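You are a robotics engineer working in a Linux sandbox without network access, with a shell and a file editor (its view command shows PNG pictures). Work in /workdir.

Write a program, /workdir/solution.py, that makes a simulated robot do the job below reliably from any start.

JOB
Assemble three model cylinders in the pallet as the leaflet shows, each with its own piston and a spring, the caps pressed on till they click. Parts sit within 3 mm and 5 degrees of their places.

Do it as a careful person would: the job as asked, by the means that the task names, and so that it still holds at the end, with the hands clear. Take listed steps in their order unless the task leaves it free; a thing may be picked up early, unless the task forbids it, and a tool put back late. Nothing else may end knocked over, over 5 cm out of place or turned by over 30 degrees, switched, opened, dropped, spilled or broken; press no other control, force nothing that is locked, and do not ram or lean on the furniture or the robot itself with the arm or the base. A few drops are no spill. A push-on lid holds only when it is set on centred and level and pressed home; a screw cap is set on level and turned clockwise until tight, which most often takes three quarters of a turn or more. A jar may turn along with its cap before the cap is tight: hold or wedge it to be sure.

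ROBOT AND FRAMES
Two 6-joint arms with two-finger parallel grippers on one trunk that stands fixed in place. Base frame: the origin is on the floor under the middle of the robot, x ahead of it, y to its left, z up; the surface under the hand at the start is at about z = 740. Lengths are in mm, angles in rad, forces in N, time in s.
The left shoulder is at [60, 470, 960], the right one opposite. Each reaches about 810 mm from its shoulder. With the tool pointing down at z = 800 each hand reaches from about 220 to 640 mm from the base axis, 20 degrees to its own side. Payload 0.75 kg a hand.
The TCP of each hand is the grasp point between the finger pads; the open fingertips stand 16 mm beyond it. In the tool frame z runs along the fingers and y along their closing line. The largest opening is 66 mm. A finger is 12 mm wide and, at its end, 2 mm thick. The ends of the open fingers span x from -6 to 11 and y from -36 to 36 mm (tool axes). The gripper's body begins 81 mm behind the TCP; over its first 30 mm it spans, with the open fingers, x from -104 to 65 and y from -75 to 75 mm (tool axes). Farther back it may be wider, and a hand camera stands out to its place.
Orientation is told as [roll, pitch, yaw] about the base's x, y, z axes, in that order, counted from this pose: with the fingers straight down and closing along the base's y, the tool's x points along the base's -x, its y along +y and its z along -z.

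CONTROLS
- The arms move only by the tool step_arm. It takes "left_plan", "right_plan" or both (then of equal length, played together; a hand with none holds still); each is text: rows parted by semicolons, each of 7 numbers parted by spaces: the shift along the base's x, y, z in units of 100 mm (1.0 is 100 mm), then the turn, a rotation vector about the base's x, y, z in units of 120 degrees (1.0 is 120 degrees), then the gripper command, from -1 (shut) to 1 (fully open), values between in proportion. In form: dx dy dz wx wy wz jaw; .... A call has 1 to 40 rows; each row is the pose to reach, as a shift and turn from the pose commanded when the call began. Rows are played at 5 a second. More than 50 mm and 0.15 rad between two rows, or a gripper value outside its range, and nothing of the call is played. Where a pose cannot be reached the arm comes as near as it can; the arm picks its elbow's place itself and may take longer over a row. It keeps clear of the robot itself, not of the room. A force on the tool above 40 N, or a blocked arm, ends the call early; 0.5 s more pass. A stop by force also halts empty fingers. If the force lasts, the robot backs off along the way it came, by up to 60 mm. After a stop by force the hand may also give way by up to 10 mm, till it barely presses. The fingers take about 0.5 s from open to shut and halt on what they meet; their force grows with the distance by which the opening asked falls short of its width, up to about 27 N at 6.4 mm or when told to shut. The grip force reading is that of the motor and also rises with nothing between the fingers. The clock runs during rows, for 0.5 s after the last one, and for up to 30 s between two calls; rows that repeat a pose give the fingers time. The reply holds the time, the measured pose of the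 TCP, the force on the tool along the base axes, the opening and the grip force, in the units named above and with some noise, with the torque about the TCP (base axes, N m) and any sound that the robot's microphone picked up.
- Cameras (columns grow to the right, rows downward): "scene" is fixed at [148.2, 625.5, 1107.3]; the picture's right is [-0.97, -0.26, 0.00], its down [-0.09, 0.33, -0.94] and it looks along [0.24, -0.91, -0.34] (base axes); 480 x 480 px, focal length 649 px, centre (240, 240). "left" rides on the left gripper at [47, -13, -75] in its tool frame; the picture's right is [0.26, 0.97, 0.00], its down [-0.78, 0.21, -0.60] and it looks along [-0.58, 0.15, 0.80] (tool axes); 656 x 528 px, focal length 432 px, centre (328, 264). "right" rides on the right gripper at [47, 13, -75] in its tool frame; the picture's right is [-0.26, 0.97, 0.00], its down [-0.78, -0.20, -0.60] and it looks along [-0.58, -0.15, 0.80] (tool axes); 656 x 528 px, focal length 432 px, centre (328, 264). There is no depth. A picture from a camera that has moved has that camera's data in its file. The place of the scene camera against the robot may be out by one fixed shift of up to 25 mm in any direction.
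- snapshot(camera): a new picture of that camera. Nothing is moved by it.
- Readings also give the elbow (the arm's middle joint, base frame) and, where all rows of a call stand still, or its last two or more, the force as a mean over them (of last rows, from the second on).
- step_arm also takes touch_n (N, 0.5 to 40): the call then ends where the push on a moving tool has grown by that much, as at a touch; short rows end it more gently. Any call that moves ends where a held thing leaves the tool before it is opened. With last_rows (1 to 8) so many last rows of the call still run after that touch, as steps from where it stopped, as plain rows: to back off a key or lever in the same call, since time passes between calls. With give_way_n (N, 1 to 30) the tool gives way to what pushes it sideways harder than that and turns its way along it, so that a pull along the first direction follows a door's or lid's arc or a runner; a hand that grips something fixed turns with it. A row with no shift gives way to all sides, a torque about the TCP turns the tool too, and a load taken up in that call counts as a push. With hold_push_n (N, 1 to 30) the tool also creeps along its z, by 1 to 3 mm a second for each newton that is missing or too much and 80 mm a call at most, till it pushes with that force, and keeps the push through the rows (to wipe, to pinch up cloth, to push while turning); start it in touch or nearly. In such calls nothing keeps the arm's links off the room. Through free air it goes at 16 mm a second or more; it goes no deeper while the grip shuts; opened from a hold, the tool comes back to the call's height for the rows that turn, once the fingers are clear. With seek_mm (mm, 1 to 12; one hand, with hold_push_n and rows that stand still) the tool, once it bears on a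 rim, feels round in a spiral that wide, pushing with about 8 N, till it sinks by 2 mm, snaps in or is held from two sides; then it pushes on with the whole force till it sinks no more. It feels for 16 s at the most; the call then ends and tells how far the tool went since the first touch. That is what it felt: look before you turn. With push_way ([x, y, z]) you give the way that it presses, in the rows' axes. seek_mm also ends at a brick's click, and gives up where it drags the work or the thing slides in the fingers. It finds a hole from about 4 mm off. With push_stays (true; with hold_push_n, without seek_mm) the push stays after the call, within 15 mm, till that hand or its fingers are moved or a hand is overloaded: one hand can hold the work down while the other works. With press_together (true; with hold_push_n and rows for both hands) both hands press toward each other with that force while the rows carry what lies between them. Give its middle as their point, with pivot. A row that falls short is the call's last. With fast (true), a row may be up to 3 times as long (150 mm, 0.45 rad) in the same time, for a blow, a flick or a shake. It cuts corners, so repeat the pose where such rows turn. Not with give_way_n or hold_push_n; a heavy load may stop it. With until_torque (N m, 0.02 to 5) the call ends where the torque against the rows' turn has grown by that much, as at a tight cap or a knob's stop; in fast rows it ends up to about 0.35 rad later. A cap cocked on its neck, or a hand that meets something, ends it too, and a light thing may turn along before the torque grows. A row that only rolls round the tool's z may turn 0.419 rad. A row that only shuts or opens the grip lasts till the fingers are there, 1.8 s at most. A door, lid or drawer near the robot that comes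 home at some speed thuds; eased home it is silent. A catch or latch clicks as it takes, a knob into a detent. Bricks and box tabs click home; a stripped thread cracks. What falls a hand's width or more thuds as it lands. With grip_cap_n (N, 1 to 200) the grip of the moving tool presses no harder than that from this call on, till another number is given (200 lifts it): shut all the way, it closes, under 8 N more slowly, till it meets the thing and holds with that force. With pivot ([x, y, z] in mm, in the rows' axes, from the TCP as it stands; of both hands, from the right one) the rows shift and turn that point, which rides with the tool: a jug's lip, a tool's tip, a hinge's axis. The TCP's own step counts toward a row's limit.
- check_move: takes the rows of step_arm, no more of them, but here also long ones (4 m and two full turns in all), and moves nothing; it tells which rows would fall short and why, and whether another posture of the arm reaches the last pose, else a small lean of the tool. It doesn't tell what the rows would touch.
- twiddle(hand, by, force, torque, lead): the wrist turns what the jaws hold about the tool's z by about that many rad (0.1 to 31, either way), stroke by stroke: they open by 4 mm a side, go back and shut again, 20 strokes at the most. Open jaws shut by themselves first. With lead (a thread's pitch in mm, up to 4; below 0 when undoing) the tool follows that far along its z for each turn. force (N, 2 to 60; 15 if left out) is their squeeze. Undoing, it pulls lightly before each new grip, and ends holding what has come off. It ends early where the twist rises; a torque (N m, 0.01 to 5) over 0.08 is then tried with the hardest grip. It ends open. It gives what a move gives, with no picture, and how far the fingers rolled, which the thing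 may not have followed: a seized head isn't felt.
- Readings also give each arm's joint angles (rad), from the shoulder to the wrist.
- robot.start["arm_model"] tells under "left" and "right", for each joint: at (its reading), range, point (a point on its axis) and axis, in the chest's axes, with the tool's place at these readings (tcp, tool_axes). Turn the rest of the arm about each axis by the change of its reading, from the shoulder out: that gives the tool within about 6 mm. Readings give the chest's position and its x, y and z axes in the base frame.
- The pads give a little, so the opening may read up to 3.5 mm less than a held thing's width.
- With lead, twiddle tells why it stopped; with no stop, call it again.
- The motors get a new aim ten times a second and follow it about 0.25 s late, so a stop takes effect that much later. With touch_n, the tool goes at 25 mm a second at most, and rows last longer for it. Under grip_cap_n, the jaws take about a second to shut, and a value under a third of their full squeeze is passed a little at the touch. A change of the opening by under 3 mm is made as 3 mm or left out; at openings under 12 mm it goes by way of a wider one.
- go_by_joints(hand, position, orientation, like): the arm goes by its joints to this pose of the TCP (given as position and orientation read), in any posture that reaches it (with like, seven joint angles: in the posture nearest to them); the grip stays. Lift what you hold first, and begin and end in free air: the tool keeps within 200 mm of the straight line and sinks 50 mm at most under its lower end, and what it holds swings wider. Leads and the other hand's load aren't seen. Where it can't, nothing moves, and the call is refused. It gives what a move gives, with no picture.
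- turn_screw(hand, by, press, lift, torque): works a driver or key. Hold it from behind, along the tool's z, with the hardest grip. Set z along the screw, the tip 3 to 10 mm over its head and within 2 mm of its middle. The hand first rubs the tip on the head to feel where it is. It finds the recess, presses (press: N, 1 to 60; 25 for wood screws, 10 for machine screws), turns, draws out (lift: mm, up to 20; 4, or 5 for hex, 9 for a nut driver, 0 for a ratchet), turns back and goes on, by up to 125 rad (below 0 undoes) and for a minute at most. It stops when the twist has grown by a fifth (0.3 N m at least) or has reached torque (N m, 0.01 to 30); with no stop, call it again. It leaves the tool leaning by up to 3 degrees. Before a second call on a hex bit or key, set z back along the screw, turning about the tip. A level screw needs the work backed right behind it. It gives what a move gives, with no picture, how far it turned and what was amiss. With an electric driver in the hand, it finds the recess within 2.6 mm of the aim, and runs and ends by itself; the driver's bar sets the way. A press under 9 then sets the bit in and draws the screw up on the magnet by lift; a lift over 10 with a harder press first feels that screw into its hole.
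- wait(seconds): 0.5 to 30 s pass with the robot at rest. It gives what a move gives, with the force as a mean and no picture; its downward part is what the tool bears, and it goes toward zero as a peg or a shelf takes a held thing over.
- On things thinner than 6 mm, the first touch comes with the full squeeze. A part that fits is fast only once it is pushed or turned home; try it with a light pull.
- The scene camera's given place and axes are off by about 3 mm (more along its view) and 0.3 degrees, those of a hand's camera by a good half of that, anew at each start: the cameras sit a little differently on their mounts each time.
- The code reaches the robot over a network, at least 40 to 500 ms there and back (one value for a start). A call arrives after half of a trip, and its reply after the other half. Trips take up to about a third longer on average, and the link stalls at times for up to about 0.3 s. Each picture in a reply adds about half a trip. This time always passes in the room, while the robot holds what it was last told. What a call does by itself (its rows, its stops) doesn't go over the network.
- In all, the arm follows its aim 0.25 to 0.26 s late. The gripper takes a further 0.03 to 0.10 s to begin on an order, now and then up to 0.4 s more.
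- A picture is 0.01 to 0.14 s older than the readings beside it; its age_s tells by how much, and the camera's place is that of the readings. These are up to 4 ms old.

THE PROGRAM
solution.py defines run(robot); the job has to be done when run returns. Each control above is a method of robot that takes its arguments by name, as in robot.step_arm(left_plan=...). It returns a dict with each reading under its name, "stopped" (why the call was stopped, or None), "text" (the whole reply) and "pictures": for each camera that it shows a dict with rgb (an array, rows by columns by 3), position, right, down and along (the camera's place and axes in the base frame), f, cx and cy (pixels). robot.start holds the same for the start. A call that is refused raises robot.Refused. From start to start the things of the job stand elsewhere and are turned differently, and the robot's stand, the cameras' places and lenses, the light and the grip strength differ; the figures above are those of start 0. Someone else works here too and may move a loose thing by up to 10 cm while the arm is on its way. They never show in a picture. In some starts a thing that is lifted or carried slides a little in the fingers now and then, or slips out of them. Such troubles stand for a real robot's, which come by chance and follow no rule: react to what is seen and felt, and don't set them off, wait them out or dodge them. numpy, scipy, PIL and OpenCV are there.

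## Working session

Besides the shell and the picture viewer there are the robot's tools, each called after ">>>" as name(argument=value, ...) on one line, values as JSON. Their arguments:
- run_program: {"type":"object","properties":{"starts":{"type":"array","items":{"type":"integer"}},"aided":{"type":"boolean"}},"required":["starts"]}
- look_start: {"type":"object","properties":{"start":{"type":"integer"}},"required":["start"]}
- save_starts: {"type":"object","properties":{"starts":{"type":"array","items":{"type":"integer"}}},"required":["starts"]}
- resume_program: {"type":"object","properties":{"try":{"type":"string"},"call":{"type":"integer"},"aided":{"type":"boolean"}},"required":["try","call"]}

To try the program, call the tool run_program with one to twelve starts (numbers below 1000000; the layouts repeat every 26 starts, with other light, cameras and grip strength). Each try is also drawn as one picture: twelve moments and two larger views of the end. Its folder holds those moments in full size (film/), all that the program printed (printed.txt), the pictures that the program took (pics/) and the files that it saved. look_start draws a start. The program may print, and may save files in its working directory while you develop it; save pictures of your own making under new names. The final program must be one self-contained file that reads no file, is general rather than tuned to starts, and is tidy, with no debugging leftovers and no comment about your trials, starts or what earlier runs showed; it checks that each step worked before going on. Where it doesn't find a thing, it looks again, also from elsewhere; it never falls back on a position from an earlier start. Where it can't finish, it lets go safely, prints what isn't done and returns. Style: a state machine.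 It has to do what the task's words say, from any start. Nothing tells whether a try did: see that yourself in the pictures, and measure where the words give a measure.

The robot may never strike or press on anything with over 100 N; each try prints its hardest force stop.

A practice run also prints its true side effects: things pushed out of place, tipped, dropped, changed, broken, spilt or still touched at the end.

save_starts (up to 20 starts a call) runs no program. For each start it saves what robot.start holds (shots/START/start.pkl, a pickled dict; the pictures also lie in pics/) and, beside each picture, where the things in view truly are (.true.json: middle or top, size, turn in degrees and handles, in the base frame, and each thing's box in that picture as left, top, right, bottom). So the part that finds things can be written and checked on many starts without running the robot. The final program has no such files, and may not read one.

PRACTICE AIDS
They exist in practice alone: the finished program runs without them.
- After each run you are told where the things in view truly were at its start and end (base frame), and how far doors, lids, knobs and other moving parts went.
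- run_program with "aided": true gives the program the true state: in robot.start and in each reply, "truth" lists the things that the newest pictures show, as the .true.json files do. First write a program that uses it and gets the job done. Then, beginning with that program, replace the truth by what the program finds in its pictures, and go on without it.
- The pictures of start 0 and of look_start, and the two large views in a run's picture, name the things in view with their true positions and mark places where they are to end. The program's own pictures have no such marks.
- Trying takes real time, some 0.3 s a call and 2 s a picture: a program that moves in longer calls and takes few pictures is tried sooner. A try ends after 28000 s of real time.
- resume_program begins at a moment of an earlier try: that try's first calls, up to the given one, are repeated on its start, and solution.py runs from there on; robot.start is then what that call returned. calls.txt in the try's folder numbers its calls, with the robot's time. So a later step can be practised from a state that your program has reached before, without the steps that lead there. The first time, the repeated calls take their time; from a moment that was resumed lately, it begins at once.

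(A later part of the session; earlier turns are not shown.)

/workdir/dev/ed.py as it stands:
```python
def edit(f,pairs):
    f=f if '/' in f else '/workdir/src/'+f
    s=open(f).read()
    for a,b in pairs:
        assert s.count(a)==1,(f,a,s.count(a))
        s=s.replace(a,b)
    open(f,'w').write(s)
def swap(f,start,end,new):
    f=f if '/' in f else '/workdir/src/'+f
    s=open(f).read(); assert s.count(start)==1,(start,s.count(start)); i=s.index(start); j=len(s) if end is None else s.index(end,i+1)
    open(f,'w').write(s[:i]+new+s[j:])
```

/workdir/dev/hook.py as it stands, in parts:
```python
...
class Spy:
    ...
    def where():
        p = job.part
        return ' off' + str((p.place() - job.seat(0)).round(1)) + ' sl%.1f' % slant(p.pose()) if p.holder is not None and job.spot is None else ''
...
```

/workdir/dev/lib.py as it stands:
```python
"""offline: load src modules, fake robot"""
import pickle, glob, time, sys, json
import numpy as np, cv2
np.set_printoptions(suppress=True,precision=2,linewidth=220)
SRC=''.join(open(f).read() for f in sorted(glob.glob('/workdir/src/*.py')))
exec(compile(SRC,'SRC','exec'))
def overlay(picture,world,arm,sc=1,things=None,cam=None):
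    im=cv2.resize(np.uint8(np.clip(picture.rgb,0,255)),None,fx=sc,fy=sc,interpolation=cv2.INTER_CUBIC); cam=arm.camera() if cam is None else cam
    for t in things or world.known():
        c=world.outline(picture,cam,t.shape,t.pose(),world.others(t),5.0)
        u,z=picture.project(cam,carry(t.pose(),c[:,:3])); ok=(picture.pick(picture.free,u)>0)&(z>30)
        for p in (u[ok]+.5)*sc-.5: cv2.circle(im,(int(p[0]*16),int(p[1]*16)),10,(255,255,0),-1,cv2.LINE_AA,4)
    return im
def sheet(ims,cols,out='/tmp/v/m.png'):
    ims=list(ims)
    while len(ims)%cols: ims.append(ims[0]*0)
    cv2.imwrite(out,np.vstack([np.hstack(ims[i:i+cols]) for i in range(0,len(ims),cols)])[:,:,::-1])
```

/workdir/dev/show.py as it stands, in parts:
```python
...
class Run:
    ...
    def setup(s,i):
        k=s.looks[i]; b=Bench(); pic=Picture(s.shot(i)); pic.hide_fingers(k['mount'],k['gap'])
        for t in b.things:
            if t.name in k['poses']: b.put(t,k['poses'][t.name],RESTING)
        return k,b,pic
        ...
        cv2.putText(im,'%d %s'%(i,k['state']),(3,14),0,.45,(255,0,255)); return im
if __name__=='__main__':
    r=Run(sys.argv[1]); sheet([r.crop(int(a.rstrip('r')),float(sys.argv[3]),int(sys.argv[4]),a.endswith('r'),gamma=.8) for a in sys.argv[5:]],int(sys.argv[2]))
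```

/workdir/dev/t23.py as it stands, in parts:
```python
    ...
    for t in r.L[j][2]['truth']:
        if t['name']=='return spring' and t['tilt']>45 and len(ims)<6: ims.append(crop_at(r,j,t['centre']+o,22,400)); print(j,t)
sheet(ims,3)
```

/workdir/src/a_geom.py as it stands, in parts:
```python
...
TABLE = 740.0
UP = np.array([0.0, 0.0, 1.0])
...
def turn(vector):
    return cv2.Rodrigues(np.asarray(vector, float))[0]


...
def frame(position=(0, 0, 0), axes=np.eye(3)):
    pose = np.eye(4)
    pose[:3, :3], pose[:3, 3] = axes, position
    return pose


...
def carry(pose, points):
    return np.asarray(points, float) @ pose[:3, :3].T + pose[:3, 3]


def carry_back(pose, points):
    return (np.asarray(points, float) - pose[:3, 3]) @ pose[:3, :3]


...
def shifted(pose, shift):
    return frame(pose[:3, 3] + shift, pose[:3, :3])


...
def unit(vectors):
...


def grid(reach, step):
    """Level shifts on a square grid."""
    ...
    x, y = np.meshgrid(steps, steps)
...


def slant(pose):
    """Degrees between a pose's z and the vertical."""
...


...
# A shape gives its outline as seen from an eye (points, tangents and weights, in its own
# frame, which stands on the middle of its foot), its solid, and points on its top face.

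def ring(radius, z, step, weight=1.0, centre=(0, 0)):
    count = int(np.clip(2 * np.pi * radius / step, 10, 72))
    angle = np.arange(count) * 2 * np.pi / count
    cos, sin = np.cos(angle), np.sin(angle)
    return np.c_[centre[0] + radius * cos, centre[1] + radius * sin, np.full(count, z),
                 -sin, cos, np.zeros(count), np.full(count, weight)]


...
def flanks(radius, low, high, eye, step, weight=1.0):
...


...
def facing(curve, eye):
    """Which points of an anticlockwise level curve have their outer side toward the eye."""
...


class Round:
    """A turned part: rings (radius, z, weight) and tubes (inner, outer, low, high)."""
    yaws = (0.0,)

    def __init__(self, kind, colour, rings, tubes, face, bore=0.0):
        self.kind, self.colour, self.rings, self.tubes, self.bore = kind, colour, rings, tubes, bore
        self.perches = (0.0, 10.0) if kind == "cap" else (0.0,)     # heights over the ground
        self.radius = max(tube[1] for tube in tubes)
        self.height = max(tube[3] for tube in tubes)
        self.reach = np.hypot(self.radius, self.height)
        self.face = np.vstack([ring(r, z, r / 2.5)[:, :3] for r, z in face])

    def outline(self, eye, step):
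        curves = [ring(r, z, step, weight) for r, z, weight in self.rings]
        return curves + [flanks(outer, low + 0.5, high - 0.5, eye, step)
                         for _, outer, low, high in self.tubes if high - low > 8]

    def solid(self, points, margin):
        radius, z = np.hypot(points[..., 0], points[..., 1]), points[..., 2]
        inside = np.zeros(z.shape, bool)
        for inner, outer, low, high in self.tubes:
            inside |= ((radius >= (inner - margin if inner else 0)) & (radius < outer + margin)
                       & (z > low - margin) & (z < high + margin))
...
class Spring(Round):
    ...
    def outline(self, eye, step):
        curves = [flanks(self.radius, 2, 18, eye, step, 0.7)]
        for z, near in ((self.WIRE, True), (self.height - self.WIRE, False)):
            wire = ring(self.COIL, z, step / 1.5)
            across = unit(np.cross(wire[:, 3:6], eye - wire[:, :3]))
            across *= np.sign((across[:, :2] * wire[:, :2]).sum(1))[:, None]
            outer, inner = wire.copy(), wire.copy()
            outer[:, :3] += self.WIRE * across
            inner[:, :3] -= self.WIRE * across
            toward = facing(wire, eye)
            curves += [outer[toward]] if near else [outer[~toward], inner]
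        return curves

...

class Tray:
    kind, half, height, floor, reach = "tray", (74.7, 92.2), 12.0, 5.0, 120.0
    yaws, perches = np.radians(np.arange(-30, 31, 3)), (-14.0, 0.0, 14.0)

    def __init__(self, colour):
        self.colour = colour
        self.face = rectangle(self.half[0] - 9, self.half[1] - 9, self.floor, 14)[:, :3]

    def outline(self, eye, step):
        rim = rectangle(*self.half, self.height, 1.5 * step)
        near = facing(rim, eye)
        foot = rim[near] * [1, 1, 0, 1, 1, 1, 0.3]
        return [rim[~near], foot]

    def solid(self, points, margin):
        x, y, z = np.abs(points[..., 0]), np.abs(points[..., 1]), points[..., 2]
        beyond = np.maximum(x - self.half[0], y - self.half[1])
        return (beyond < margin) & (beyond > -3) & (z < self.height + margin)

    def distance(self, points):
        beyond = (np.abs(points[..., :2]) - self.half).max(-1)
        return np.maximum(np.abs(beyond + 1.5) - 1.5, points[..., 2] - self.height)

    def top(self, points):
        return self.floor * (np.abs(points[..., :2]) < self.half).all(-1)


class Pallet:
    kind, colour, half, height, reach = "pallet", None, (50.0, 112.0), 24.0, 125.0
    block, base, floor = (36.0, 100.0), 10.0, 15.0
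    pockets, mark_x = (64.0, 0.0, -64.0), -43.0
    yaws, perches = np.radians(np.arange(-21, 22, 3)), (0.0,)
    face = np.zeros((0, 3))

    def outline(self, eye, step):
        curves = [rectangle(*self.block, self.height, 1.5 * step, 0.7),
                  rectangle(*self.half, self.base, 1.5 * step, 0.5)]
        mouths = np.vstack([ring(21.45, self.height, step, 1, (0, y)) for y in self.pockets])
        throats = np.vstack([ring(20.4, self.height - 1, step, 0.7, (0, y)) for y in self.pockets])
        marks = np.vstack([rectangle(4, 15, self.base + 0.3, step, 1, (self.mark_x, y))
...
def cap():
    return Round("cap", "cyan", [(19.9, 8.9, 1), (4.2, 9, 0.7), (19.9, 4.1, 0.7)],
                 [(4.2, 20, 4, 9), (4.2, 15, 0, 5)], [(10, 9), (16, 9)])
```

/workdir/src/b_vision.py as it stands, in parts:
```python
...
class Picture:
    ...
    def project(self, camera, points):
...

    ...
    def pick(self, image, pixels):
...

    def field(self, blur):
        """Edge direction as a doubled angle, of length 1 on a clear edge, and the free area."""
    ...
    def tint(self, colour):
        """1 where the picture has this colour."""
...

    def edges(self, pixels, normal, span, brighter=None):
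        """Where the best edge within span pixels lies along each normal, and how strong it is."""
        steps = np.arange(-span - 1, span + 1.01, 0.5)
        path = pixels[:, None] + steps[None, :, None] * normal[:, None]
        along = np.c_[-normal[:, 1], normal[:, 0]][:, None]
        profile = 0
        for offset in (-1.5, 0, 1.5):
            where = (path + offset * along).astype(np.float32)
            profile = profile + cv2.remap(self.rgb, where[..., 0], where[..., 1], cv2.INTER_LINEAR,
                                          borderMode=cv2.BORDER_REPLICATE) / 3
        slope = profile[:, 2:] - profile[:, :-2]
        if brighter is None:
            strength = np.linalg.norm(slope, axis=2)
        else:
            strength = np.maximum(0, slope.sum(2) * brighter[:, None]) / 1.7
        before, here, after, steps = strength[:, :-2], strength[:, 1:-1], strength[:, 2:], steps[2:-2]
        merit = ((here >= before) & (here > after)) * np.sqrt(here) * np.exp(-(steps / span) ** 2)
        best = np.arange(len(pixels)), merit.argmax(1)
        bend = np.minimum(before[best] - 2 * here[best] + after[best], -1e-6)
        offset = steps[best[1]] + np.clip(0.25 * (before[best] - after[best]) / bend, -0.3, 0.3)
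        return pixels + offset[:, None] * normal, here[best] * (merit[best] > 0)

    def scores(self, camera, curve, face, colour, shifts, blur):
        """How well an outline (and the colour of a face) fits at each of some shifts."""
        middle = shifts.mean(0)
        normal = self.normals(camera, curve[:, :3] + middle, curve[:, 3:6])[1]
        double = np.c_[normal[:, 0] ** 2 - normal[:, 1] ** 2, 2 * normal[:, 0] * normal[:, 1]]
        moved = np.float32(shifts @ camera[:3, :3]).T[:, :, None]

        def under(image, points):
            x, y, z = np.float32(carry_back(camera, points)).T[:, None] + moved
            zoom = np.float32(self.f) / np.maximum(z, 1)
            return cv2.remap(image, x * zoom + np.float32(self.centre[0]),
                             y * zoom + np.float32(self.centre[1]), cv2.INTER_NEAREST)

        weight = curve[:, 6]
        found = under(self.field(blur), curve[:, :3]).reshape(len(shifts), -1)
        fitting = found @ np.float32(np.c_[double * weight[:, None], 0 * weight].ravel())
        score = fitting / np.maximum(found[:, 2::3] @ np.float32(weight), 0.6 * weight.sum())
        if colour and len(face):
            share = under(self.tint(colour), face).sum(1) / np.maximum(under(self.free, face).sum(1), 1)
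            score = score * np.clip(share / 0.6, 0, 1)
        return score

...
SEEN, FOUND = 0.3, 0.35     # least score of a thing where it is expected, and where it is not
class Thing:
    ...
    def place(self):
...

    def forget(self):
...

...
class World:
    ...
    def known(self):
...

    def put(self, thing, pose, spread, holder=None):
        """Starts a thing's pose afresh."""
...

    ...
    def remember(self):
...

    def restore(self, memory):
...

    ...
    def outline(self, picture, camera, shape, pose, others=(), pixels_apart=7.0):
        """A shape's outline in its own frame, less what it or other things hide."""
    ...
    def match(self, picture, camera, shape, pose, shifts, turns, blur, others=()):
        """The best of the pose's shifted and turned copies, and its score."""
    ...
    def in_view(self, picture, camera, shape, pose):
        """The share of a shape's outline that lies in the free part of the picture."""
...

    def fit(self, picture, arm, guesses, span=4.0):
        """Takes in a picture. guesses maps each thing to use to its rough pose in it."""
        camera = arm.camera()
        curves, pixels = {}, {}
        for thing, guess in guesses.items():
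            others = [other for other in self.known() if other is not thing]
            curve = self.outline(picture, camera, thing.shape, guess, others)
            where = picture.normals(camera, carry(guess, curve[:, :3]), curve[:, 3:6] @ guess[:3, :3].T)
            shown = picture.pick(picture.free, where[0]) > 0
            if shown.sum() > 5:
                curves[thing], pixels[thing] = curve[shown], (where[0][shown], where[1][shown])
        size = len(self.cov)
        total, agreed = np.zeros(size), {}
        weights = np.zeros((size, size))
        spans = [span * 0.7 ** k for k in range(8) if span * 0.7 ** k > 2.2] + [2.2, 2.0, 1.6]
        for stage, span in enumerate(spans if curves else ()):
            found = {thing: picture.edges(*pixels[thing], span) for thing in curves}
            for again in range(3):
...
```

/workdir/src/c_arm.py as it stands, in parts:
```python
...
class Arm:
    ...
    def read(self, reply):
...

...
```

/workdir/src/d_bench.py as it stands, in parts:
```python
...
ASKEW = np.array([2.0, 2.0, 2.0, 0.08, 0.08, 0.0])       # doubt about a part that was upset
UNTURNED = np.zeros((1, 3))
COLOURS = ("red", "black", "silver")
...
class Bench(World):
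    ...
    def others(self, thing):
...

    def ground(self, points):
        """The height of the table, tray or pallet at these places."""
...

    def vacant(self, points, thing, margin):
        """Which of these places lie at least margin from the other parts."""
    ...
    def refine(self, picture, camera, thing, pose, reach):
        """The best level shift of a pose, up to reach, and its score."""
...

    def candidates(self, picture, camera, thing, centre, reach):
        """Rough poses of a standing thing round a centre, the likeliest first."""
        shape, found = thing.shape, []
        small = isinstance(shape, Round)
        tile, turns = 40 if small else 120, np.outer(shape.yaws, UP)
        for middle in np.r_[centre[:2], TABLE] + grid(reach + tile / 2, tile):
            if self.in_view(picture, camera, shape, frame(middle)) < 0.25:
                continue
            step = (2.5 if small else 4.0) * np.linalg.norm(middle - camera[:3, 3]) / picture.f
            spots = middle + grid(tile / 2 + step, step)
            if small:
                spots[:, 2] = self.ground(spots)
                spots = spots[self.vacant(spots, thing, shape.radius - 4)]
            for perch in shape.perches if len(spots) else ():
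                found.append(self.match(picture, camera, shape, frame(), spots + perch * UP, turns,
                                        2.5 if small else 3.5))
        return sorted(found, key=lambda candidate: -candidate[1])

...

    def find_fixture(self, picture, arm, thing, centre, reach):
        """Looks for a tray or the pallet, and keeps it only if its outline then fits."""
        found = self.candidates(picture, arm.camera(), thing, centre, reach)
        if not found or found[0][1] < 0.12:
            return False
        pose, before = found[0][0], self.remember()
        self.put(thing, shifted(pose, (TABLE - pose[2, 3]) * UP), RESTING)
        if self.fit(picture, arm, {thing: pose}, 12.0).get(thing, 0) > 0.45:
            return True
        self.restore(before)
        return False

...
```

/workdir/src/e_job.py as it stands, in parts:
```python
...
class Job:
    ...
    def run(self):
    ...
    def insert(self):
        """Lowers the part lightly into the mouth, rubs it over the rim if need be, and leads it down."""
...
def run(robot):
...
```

```bash
cd /workdir && cp -r src src_v1 && python3 - <<'E'
import sys; sys.path.insert(0,'dev')
from ed import *
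edit('a_geom.py',[
('''# frame, which stands on the middle of its foot), its solid, and points on its top face.
''','''# frame, which stands on the middle of its foot), its solid, and points on its top face.
# A weight below zero marks a point that tells only which way the edges near it run.

ATTITUDES = [turn(UP * azimuth) @ turn([0, tilt, 0]) for tilt in np.linspace(0, np.pi, 9)
             for azimuth in np.linspace(0, 2 * np.pi, 1 + int(17.5 * np.sin(tilt)), endpoint=False)]

'''),
('''        self.perches = (0.0, 10.0) if kind == "cap" else (0.0,)     # heights over the ground
''',''),
('''        self.face = np.vstack([ring(r, z, r / 2.5)[:, :3] for r, z in face])

''','''        self.face = np.vstack([ring(r, z, r / 2.5)[:, :3] for r, z in face])
        # Poses over a spot on the ground: as it is laid out, and as it may lie after a fall.
        self.stances = [frame(), frame(UP * Tray.POST)] if kind == "cap" else [frame()]
        self.tumbles = self.stances[1:] + [
            frame(np.r_[-axes[:2, 2] * self.height / 2, -self.lowest(axes[2, 2])], axes) for axes in ATTITUDES]

    def lowest(self, rise):
        """The height of its lowest point over its foot's middle, if its axis rises by so much."""
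        return min(z * rise - outer * np.sqrt(max(0.0, 1 - rise ** 2))
                   for _, outer, *ends in self.tubes for z in ends)

'''),
('''        curves = [flanks(self.radius, 2, 18, eye, step, 0.7)]
        for z, near in ((self.WIRE, True), (self.height - self.WIRE, False)):
''','''        rise = unit(eye - UP * self.height / 2)[2]
        if abs(rise) > 0.52:
            curves = [flanks(self.radius, 2, 18, eye, step, 0.7)]
        else:
            coils = np.vstack([ring(self.COIL, z, step / 1.5, -0.6) for z in (4.5, 8.2, 11.8, 15.5)])
            curves = [coils[facing(coils, eye)]]
        for z, near in ((self.WIRE, rise > 0), (self.height - self.WIRE, rise <= 0)):
'''),
('''    yaws, perches = np.radians(np.arange(-30, 31, 3)), (-14.0, 0.0, 14.0)
''','''    yaws, stances = np.radians(np.arange(-30, 31, 3)), [frame(UP * z) for z in (-14, 0, 14)]
    POST = 10.0     # the caps are laid out on posts of this height
'''),
('''    yaws, perches = np.radians(np.arange(-21, 22, 3)), (0.0,)''','''    yaws, stances = np.radians(np.arange(-21, 22, 3)), [frame()]'''),
('''[(19.9, 8.9, 1), (4.2, 9, 0.7), (19.9, 4.1, 0.7)],''','''
                 [(19.9, 8.9, 1), (4.2, 9, 0.7), (19.9, 4.1, 0.7), (14.9, 0.1, 1), (4.2, 0, 0.5)],'''),
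('''Round("cap", "cyan", \n''','''Round("cap", "cyan",\n'''),
])
edit('b_vision.py',[
('        weight = curve[:, 6]\n','        weight = np.abs(curve[:, 6])\n'),
('            shown = picture.pick(picture.free, where[0]) > 0\n','            shown = (picture.pick(picture.free, where[0]) > 0) & (curve[:, 6] > 0)\n'),
])
swap('d_bench.py','    def candidates(','    def find_fixture(','''    def candidates(self, picture, camera, thing, centre, reach, stances):
        """Rough poses of a thing round a centre, and their scores, the likeliest first."""
        shape, found = thing.shape, []
        small = isinstance(shape, Round)
        tile, turns = 40 if small else 120, np.outer(shape.yaws, UP)
        for middle in np.r_[centre[:2], TABLE] + grid(reach + tile / 2, tile):
            if self.in_view(picture, camera, shape, frame(middle)) < 0.25:
                continue
            step = (2.5 if small else 4.0) * np.linalg.norm(middle - camera[:3, 3]) / picture.f
            spots = middle + grid(tile / 2 + step, step)
            if small:
                spots[:, 2] = self.ground(spots)
                spots = spots[self.vacant(spots, thing, 2.0)]
            for stance in stances if len(spots) else ():
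                found.append(self.match(picture, camera, shape, stance, spots, turns, 2.5 if small else 3.5))
        return sorted(found, key=lambda candidate: -candidate[1])

    def find_part(self, picture, arm, part, centre, reach):
        """Looks for a part that stands upright."""
        camera = arm.camera()
        found = [self.refine(picture, camera, part, pose, 2.5)
                 for pose, _ in self.candidates(picture, camera, part, centre, reach, part.shape.stances)[:4]]
        pose, score = max(found, key=lambda candidate: candidate[1], default=(None, 0))
        if score > FOUND:
            self.put(part, pose, STANDING)
            self.fit(picture, arm, {part: pose})

    def evidence(self, picture, arm, part):
        """How much of the picture's edges the part explains, less what it lacks, and its score."""
        score = self.refine(picture, arm.camera(), part, part.pose(), 0.1)[1]
        curve = self.outline(picture, arm.camera(), part.shape, part.pose(), self.others(part), 3.0)
        free = picture.pick(picture.free, picture.project(arm.camera(), carry(part.pose(), curve[:, :3]))[0])
        return (score - SEEN) * np.sqrt(np.abs(curve[:, 6]) @ free), score

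    def lay(self, picture, arm, part, pose):
        """Fits a part from a rough pose, on which it rests on the ground. Returns its agreement."""
        for span in (7.0, 4.0):
            rise, middle = pose[2, 2], carry(pose, [UP * part.shape.height / 2])
            if rise > 0.99:
                rise, pose = 1.0, frame(pose[:3, 3])
            over = pose[2, 3] + part.shape.lowest(rise) - self.ground(middle)[0]
            if rise == 1.0:
                over = min((over - stance[2, 3] for stance in part.shape.stances), key=abs)
            sight = middle[0] - arm.camera()[:3, 3]
            pose = shifted(pose, -over * sight / sight[2])
            self.put(part, pose, FALLEN)
            agreed = self.fit(picture, arm, {part: pose}, span).get(part, 0)
            pose = part.pose()
        return agreed

    def find_fallen(self, picture, arm, part, centre, reach):
        """Looks for a part that may lie in any way, but not where it was looked for in vain."""
        before, tried, trials = self.remember(), [], []
        for pose, _ in self.candidates(picture, arm.camera(), part, centre, reach, part.shape.tumbles)[:150]:
            near = [other for other in tried if np.linalg.norm(other[:3, 3] - pose[:3, 3]) < 25]
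            if (len(tried) < 30 and len(near) < 12
                    and all(np.linalg.norm((other - pose)[:3, 2:] * [20, 1]) > 5 for other in near)):
                tried.append(pose)
                agreed = self.lay(picture, arm, part, pose)
                evidence, score = self.evidence(picture, arm, part)
                trials.append((evidence, score, agreed, part.pose(), self.remember()))
                self.restore(before)
        return sorted(trials, key=lambda t: -t[0])

''')
edit('d_bench.py',[('''self.candidates(picture, arm.camera(), thing, centre, reach)''','''self.candidates(picture, arm.camera(), thing, centre, reach, thing.shape.stances)'''),
('''UNTURNED = ''','''STANDING = np.array([30, 30, 0.1, 0.001, 0.001, 0.0])
FALLEN = np.array([10, 10, 2.0, 0.2, 0.2, 0.2])
UNTURNED = ''')])
E
python3 - <<'E'
import re
s=open('/workdir/src/a_geom.py').read()
print(s.index('class Round'),s.index('class Tray'))
E
cat > dev/t24.py <<'E'
from show import *
class FakeArm(Arm):
    def __init__(s,k): s.k=k
    def camera(s): return s.k['cam']
    def pose(s): return s.k['tool']
    def sensitivity(s,size): return np.zeros((6,size))
KIND={'cylinder cap':'cap of the red cylinder','return spring':'spring of the red cylinder','narrow piston':'piston of the black cylinder','wide piston':'piston of the red cylinder','narrow-bore body':'black body'}
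def cases(name):
    r=Run(name)
    for i in r.snaps:
        if i not in r.looks or r.looks[i]['state']!='drop' and name[:3]=='013': continue
        for t in r.L[i][2]['truth']:
            if t.get('tilt',0)>10 and (t['name'] in KIND or t['name']=='wide-bore body'): yield r,i,t
if __name__=='__main__':
  ims=[]
  for name in sys.argv[2:]:
    n=0
    for r,i,t in cases(name):
        if sys.argv[1] not in t['name']: continue
        k,b,pic=r.setup(i); N={x.name:x for x in b.things}; part=N[KIND.get(t['name'],'silver body')]; c=np.array(t['centre'])+[5,0,0]
        for o in b.known():
            if o is part or isinstance(o.shape,Round) and np.linalg.norm(o.place()[:2]-c[:2])<12: o.forget()
        for o in b.known(): b.put(o,o.pose(),np.zeros(6))
        arm=FakeArm(k); d=np.linalg.norm(c-k['cam'][:3,3])
        if b.in_view(pic,k['cam'],part.shape,frame(c))<0.8 or d>340: continue
        t0=time.time(); tr=b.find_fallen(pic,arm,part,c,45)
        mid=lambda p:carry(p,[0,0,part.shape.height/2])
        good=lambda p:np.linalg.norm(mid(p)-c)<12 and min(abs(slant(p)-t['tilt']),abs(180-slant(p)-t['tilt']) if 'spring' in t['name'] else 99)<12
        f=lambda x:'e%.1f s%.2f a%.2f %s t%.0f'%(*x[:3],(mid(x[3])-c).round(0),slant(x[3]))
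        g=[x for x in tr if good(x[3])]; w=[x for x in tr if not good(x[3])]
        print(name[4:],i,t['name'][-6:],t['tilt'],'d%.0f'%d,'%.1fs'%(time.time()-t0),'OK ' if tr and good(tr[0][3]) else 'BAD',f(g[0]) if g else None,'|',f(w[0]) if w else None)
        if tr:
            b.restore(tr[0][4]); im=overlay(pic,b,arm,3,[part]); u=((pic.project(k['cam'],c)[0]+.5)*3).astype(int); h=int(3*32*pic.f/d)
            im=cv2.resize(cv2.getRectSubPix(im,(2*h,2*h),(float(u[0]),float(u[1]))),(240,240),interpolation=cv2.INTER_AREA); cv2.putText(im,str(i),(3,14),0,.45,(255,0,255)); ims.append(im)
        n+=1
        if n>=9: break
  sheet(ims[:20],5)
E
python3 dev/t24.py cap 013_start7 013_start12 012_start10
```

```text
4639 8042
start7 36 er cap 180 d250 6.3s OK  e6.4 s0.82 a0.74 [ 4. -2.  2.] t178 | e5.5 s0.82 a0.54 [ 0. -4.  7.] t5
start7 50 er cap 180 d251 5.8s OK  e6.7 s0.84 a0.66 [ 1. -2.  3.] t177 | e5.6 s0.83 a0.48 [-1.  0.  7.] t3
start7 66 er cap 180 d275 6.3s OK  e6.1 s0.82 a0.86 [ 1. -2.  1.] t178 | e5.5 s0.76 a0.53 [ 1. -2.  5.] t168
start7 68 er cap 180 d173 10.8s OK  e7.2 s0.85 a0.75 [ 2. -1.  1.] t178 | e4.9 s0.76 a0.79 [ 0. -1. -1.] t1
start7 82 er cap 180 d281 5.9s OK  e6.0 s0.81 a0.80 [ 1. -1.  1.] t178 | e5.1 s0.72 a0.50 [ 1. -1.  7.] t162
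start7 215 er cap 180 d260 5.8s OK  e6.1 s0.80 a0.74 [-1. -3.  1.] t178 | e5.3 s0.81 a0.47 [-6. -3.  8.] t5
start7 217 er cap 180 d252 5.7s OK  e6.0 s0.79 a0.73 [-1. -1.  1.] t180 | e5.5 s0.83 a0.73 [-2. -2. -0.] t0
start12 33 er cap 180 d246 6.6s OK  e6.3 s0.81 a0.69 [-1. -0.  0.] t179 | e5.5 s0.82 a0.65 [-2. -1. -0.] t1
start12 35 er cap 180 d140 11.2s OK  e6.4 s0.78 a0.80 [-2.  0.  1.] t178 | e5.8 s0.83 a0.76 [-2.  0. -2.] t2
start12 47 er cap 180 d249 5.9s BAD e6.1 s0.79 a0.71 [-2. -1.  2.] t179 | e6.2 s0.90 a0.90 [ 32. -24.  11.] t0
start12 63 er cap 180 d280 5.3s OK  e6.1 s0.82 a0.83 [-2. -0.  1.] t179 | e5.9 s0.91 a0.92 [ 31. -23.  11.] t1
start12 65 er cap 180 d154 9.3s BAD e6.0 s0.80 a0.75 [-0. -1. -1.] t178 | e6.8 s0.94 a0.91 [ 32. -23.  10.] t1
start12 77 er cap 180 d278 5.7s BAD e5.4 s0.79 a0.85 [-1. -1.  0.] t179 | e6.0 s0.91 a0.91 [ 31. -24.  11.] t1
start12 212 er cap 180 d262 6.9s BAD e5.8 s0.78 a0.76 [-1.  1.  1.] t180 | e5.9 s0.88 a0.89 [ 32. -22.  11.] t1
start12 214 er cap 180 d269 5.6s BAD e5.5 s0.76 a0.71 [0. 1. 1.] t179 | e6.2 s0.91 a0.93 [ 34. -22.  11.] t1
start12 218 er cap 180 d258 5.7s OK  e6.2 s0.81 a0.72 [-1.  1.  1.] t179 | e5.5 s0.90 a0.94 [ 32. -22.  11.] t0
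start10 562 er cap 32 d248 7.3s OK  e6.9 s0.95 a0.86 [-3.  2. -1.] t21 | e4.4 s0.65 a0.59 [-4.  2.  2.] t157
start10 564 er cap 32 d166 11.7s OK  e7.1 s0.96 a0.86 [-5.  3.  2.] t31 | e4.0 s0.60 a0.53 [-6.  2.  6.] t146
start10 566 er cap 32 d254 7.3s OK  e6.9 s0.95 a0.89 [-5.  2. -0.] t23 | e1.8 s0.45 a0.26 [-15.  -1.  10.] t111
start10 568 er cap 32 d167 11.5s OK  e7.1 s0.95 a0.89 [-5.  3.  2.] t31 | e4.1 s0.61 a0.55 [-7.  2.  6.] t144
start10 570 er cap 32 d255 6.8s OK  e6.9 s0.95 a0.90 [-5.  2.  1.] t32 | e4.3 s0.65 a0.62 [-6.  2.  3.] t156
start10 572 er cap 32 d166 10.9s OK  e7.1 s0.95 a0.89 [-5.  3.  2.] t30 | e4.1 s0.61 a0.51 [-7.  2.  5.] t145
start10 574 er cap 32 d254 6.5s OK  e6.9 s0.95 a0.89 [-5.  2. -0.] t23 | e4.4 s0.65 a0.61 [-7.  1.  3.] t155
start10 576 er cap 32 d166 9.9s OK  e7.1 s0.96 a0.81 [-5.  3.  2.] t29 | e3.8 s0.59 a0.56 [-7.  3.  5.] t146
start10 578 er cap 32 d255 5.4s OK  e6.8 s0.95 a0.87 [-5.  2. -0.] t23 | e4.4 s0.65 a0.61 [-7.  1.  3.] t155
```

```bash
cd /workdir && python3 - <<'E'
import sys; sys.path.insert(0,'dev')
from ed import *
edit('d_bench.py',[('np.sqrt(np.abs(curve[:, 6]) @ free), score','(np.abs(curve[:, 6]) @ free), score'),
('''                spots = spots[self.vacant(spots, thing, 2.0)]
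''','''                pixels = picture.project(camera, spots + UP * shape.height / 2)[0]
                spots = spots[self.vacant(spots, thing, 2.0)
                              & picture.outlined(pixels, shape.colour, 6 * shape.radius / step)]
''')])
edit('b_vision.py',[('''    def edges(self, pixels''','''    def outlined(self, pixels, colour, width):
        """Which pixels have enough edges of this colour round them to lie on a thing so wide."""
        edges = np.linalg.norm(self.field(2.5)[..., :2], axis=2) * cv2.dilate(self.tint(colour), np.ones((5, 5)))
        return self.pick(cv2.blur(edges, (int(width), int(width))), pixels) > 2.0 / width

    def edges(self, pixels''')])
E
(python3 dev/t24.py spring 013_start7 013_start12; cp /tmp/v/m.png /tmp/v/m1.png) > /tmp/o1.txt 2>&1; python3 dev/t24.py piston 013_start7 013_start12 > /tmp/o2.txt 2>&1; cp /tmp/v/m.png /tmp/v/m2.png; python3 dev/t24.py body 013_start7 013_start12 > /tmp/o3.txt 2>&1;  cat /tmp/o[123].txt
```

```text
start7 82 spring 90 d262 6.4s BAD None | e33.9 s0.58 a0.47 [-24. -13.   1.] t96
start7 84 spring 90 d146 8.7s BAD e26.3 s0.43 a0.48 [ 6. -6. -1.] t94 | e28.6 s0.46 a0.27 [51. -6.  2.] t120
start7 215 spring 90 d251 5.1s BAD None | e27.9 s0.52 a0.53 [-19. -12.   2.] t105
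start7 217 spring 90 d234 3.1s BAD None | e27.7 s0.51 a0.53 [ 20. -13.  -1.] t92
start7 219 spring 90 d262 3.6s BAD None | e53.5 s0.80 a0.79 [55. 16. 15.] t123
start7 140 piston 104 d142 4.2s BAD e2.8 s0.32 a0.69 [-5.  2.  2.] t108 | e21.6 s0.48 a0.49 [ 22. -37.   3.] t121
start7 155 piston 110 d264 2.5s BAD e-1.0 s0.29 a0.95 [-3.  3.  1.] t107 | e29.2 s0.82 a0.76 [  5. -59.  -0.] t113
start7 157 piston 110 d144 3.0s OK  e39.7 s0.61 a0.78 [-3.  3. -0.] t113 | e31.1 s0.54 a0.65 [-5.  3.  4.] t75
start7 187 piston 110 d248 2.3s BAD e16.5 s0.49 a0.93 [-3.  3.  1.] t106 | e18.7 s0.90 a0.72 [  1. -50.   3.] t173
start7 206 piston 104 d259 2.4s BAD None | e15.6 s0.65 a0.89 [-8.  9.  1.] t107
start7 206 piston 110 d244 2.2s BAD e23.5 s0.62 a0.68 [-4.  3.  1.] t120 | e34.4 s0.91 a0.68 [  2. -58.   1.] t136
start7 208 piston 110 d242 2.2s BAD e24.0 s0.59 a0.85 [-2.  2.  1.] t107 | e30.9 s0.85 a0.56 [  4. -52.   3.] t174
start12 153 piston 110 d269 2.7s BAD e6.7 s0.41 a0.60 [ 1. -2.  0.] t109 | e31.3 s0.67 a0.73 [-5. 34.  5.] t23
start12 155 piston 110 d154 3.9s OK  e49.2 s0.66 a0.92 [-2.  1.  0.] t111 | e47.7 s0.73 a0.73 [-1. 34.  2.] t0
start12 169 piston 110 d241 2.3s OK  e23.6 s0.61 a0.93 [-3.  1. -0.] t109 | e22.7 s0.93 a0.68 [-3. 35.  3.] t157
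start12 171 piston 110 d144 3.3s OK  e62.5 s0.81 a0.78 [-3.  3. -1.] t111 | e20.6 s0.46 a0.43 [-3. -2.  7.] t41
start12 201 piston 110 d224 3.1s BAD e14.4 s0.48 a0.93 [-1.  0. -0.] t110 | e33.4 s0.73 a0.88 [ 1. 33.  1.] t1
start12 203 piston 110 d256 2.5s BAD e4.4 s0.36 a0.87 [-3.  2.  0.] t110 | e33.0 s0.89 a0.63 [-1. 34.  1.] t138
start12 205 piston 110 d262 2.3s BAD e-1.1 s0.28 a0.56 [-0. -1.  0.] t113 | e33.0 s0.67 a0.85 [-3. 37.  4.] t14
start12 207 piston 110 d276 2.3s BAD e20.2 s0.60 a0.91 [-3.  2. -0.] t109 | e29.1 s0.66 a0.67 [-8. 32.  6.] t30
start7 187 e body 90 d253 4.9s OK  e43.4 s0.68 a0.89 [-3.  3. -0.] t91 | e23.2 s0.50 a0.53 [-4.  2.  3.] t114
start7 189 e body 90 d131 8.4s BAD e21.1 s0.49 a0.57 [-2.  4.  1.] t89 | e22.9 s0.45 a0.44 [-3. 10.  1.] t153
start7 206 e body 90 d255 3.5s OK  e51.1 s0.72 a0.80 [-5.  3.  1.] t91 | e11.0 s0.39 a0.57 [-11.   9.   3.] t109
start7 208 e body 90 d234 4.6s OK  e51.0 s0.73 a0.85 [-2.  1.  0.] t91 | e29.3 s0.55 a0.52 [-2. -0.  3.] t116
start7 210 e body 157 d255 4.0s BAD e33.8 s0.60 a0.81 [-2.  1.  1.] t156 | e49.8 s0.60 a0.71 [-25.  53.   4.] t73
start7 212 e body 157 d247 3.9s BAD e30.6 s0.56 a0.87 [-2.  1.  1.] t155 | e43.1 s0.56 a0.74 [57. 29.  9.] t68
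start12 184 e body 90 d252 3.5s OK  e46.6 s0.71 a0.91 [-2.  2. -1.] t90 | e26.1 s0.52 a0.49 [-4.  1.  3.] t114
start12 186 e body 90 d135 7.7s OK  e48.6 s0.65 a0.93 [-3.  2.  1.] t89 | e22.4 s0.41 a0.69 [  3. -22.   1.] t89
start12 203 e body 90 d258 3.8s OK  e48.2 s0.74 a0.82 [-1.  3. -0.] t91 | e17.7 s0.47 a0.62 [-5.  8.  3.] t113
start12 205 e body 90 d240 3.7s OK  e54.3 s0.77 a0.93 [-2.  2. -1.] t90 | e30.9 s0.57 a0.52 [-3.  2.  4.] t118
```

```bash
cd /workdir && cat > dev/t25.py <<'E'
from t24 import *
r=Run('013_start7'); ims=[]
for i in (82,84,215,217,219):
  T=r.L[i][2]['truth']
  for t in T:
    if t['name']=='return spring' and t['tilt']>45:
        lo=np.array(t['centre']); up=np.array([350.,-415,753]) if lo[1]<-300 else np.array([293.,-208,748]); ax=unit(up-lo)
        k,b,pic=r.setup(i); part=b.springs[0]; arm=FakeArm(k)
        if b.in_view(pic,k['cam'],part.shape,frame(lo))<0.8: continue
        R=turn(unit(np.cross(UP,ax))*np.pi/2); p=frame(lo-6*ax+[4,0,0],R); sh=part.shape; col=sh.colour; sh.colour=None
        p,s=b.match(pic,k['cam'],sh,p,grid(7,.5),np.outer(np.radians([-10,-5,0,5,10]),UP),2.5); s1=b.match(pic,k['cam'],sh,p,grid(1,.5),UNTURNED,1.0)[1]; sh.colour=col
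        s2=b.match(pic,k['cam'],sh,p,grid(1,.5),UNTURNED,1.0)[1]; d=np.linalg.norm(lo-k['cam'][:3,3])
        print(i,'%.2f %.2f col %.2f'%(s,s1,s2),'rise %.2f'%unit(carry_back(p,k['cam'][:3,3])-UP*10)[2],p[:3,3]-lo+6*ax)
        b.put(part,p,STANDING); im=overlay(pic,b,arm,6,[part]); u=((pic.project(k['cam'],lo+4*ax+[3,0,0])[0]+.5)*6); h=int(6*20*pic.f/d)
        ims.append(cv2.resize(cv2.getRectSubPix(im,(2*h,2*h),(float(u[0]),float(u[1]))),(400,400),interpolation=cv2.INTER_AREA))
sheet(ims[:6],3)
E
python3 dev/t25.py
```

```text
82 0.24 0.34 col 0.34 rise -0.36 [ 5.5 -2.5  0. ]
84 0.37 0.43 col 0.43 rise -0.57 [ 8. -2.  0.]
215 0.30 0.41 col 0.41 rise -0.39 [ 7. -5.  0.]
217 0.34 0.41 col 0.41 rise -0.08 [ 3.5 -3.5  0. ]
219 0.24 0.34 col 0.34 rise -0.41 [ 3.5 -2.5  0. ]
```

View /tmp/v/m.png

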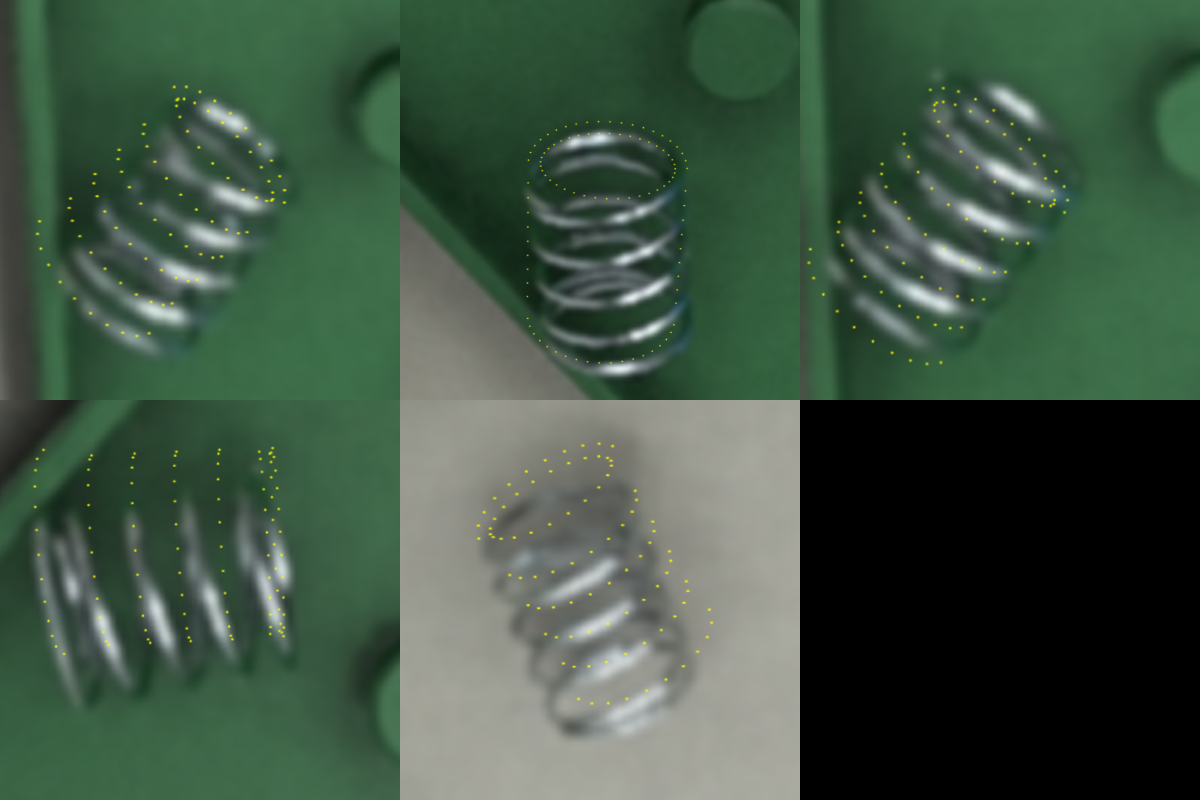

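```bash
cd /workdir && cat > dev/t26.py <<'E'
from t24 import *
r=Run('013_start7'); ims=[]
for i,lo in ((217,[346,-413,753]),(219,[296,-212,748]),(82,[349,-413,753])):
    k,b,pic=r.setup(i); u=pic.project(k['cam'],np.array(lo,float))[0]; u=(float(u[0]),float(u[1]))
    big=lambda a:cv2.resize(cv2.getRectSubPix(np.uint8(np.clip(a,0,255)),(70,70),u),(280,280),interpolation=cv2.INTER_NEAREST)
    ims.append(big(pic.rgb))
    for bl in (1.0,2.5):
        f=pic.field(bl); h=np.dstack([(np.arctan2(f[...,1],f[...,0])+np.pi)*90/np.pi,0*f[...,0]+255,255*np.hypot(f[...,0],f[...,1])]); ims.append(big(cv2.cvtColor(np.uint8(h),cv2.COLOR_HSV2RGB)))
    ims.append(big(np.dstack([pic.tint('wire')*255]*3)))
sheet(ims,4)
E
python3 dev/t26.py
```

```text
(no output)
```

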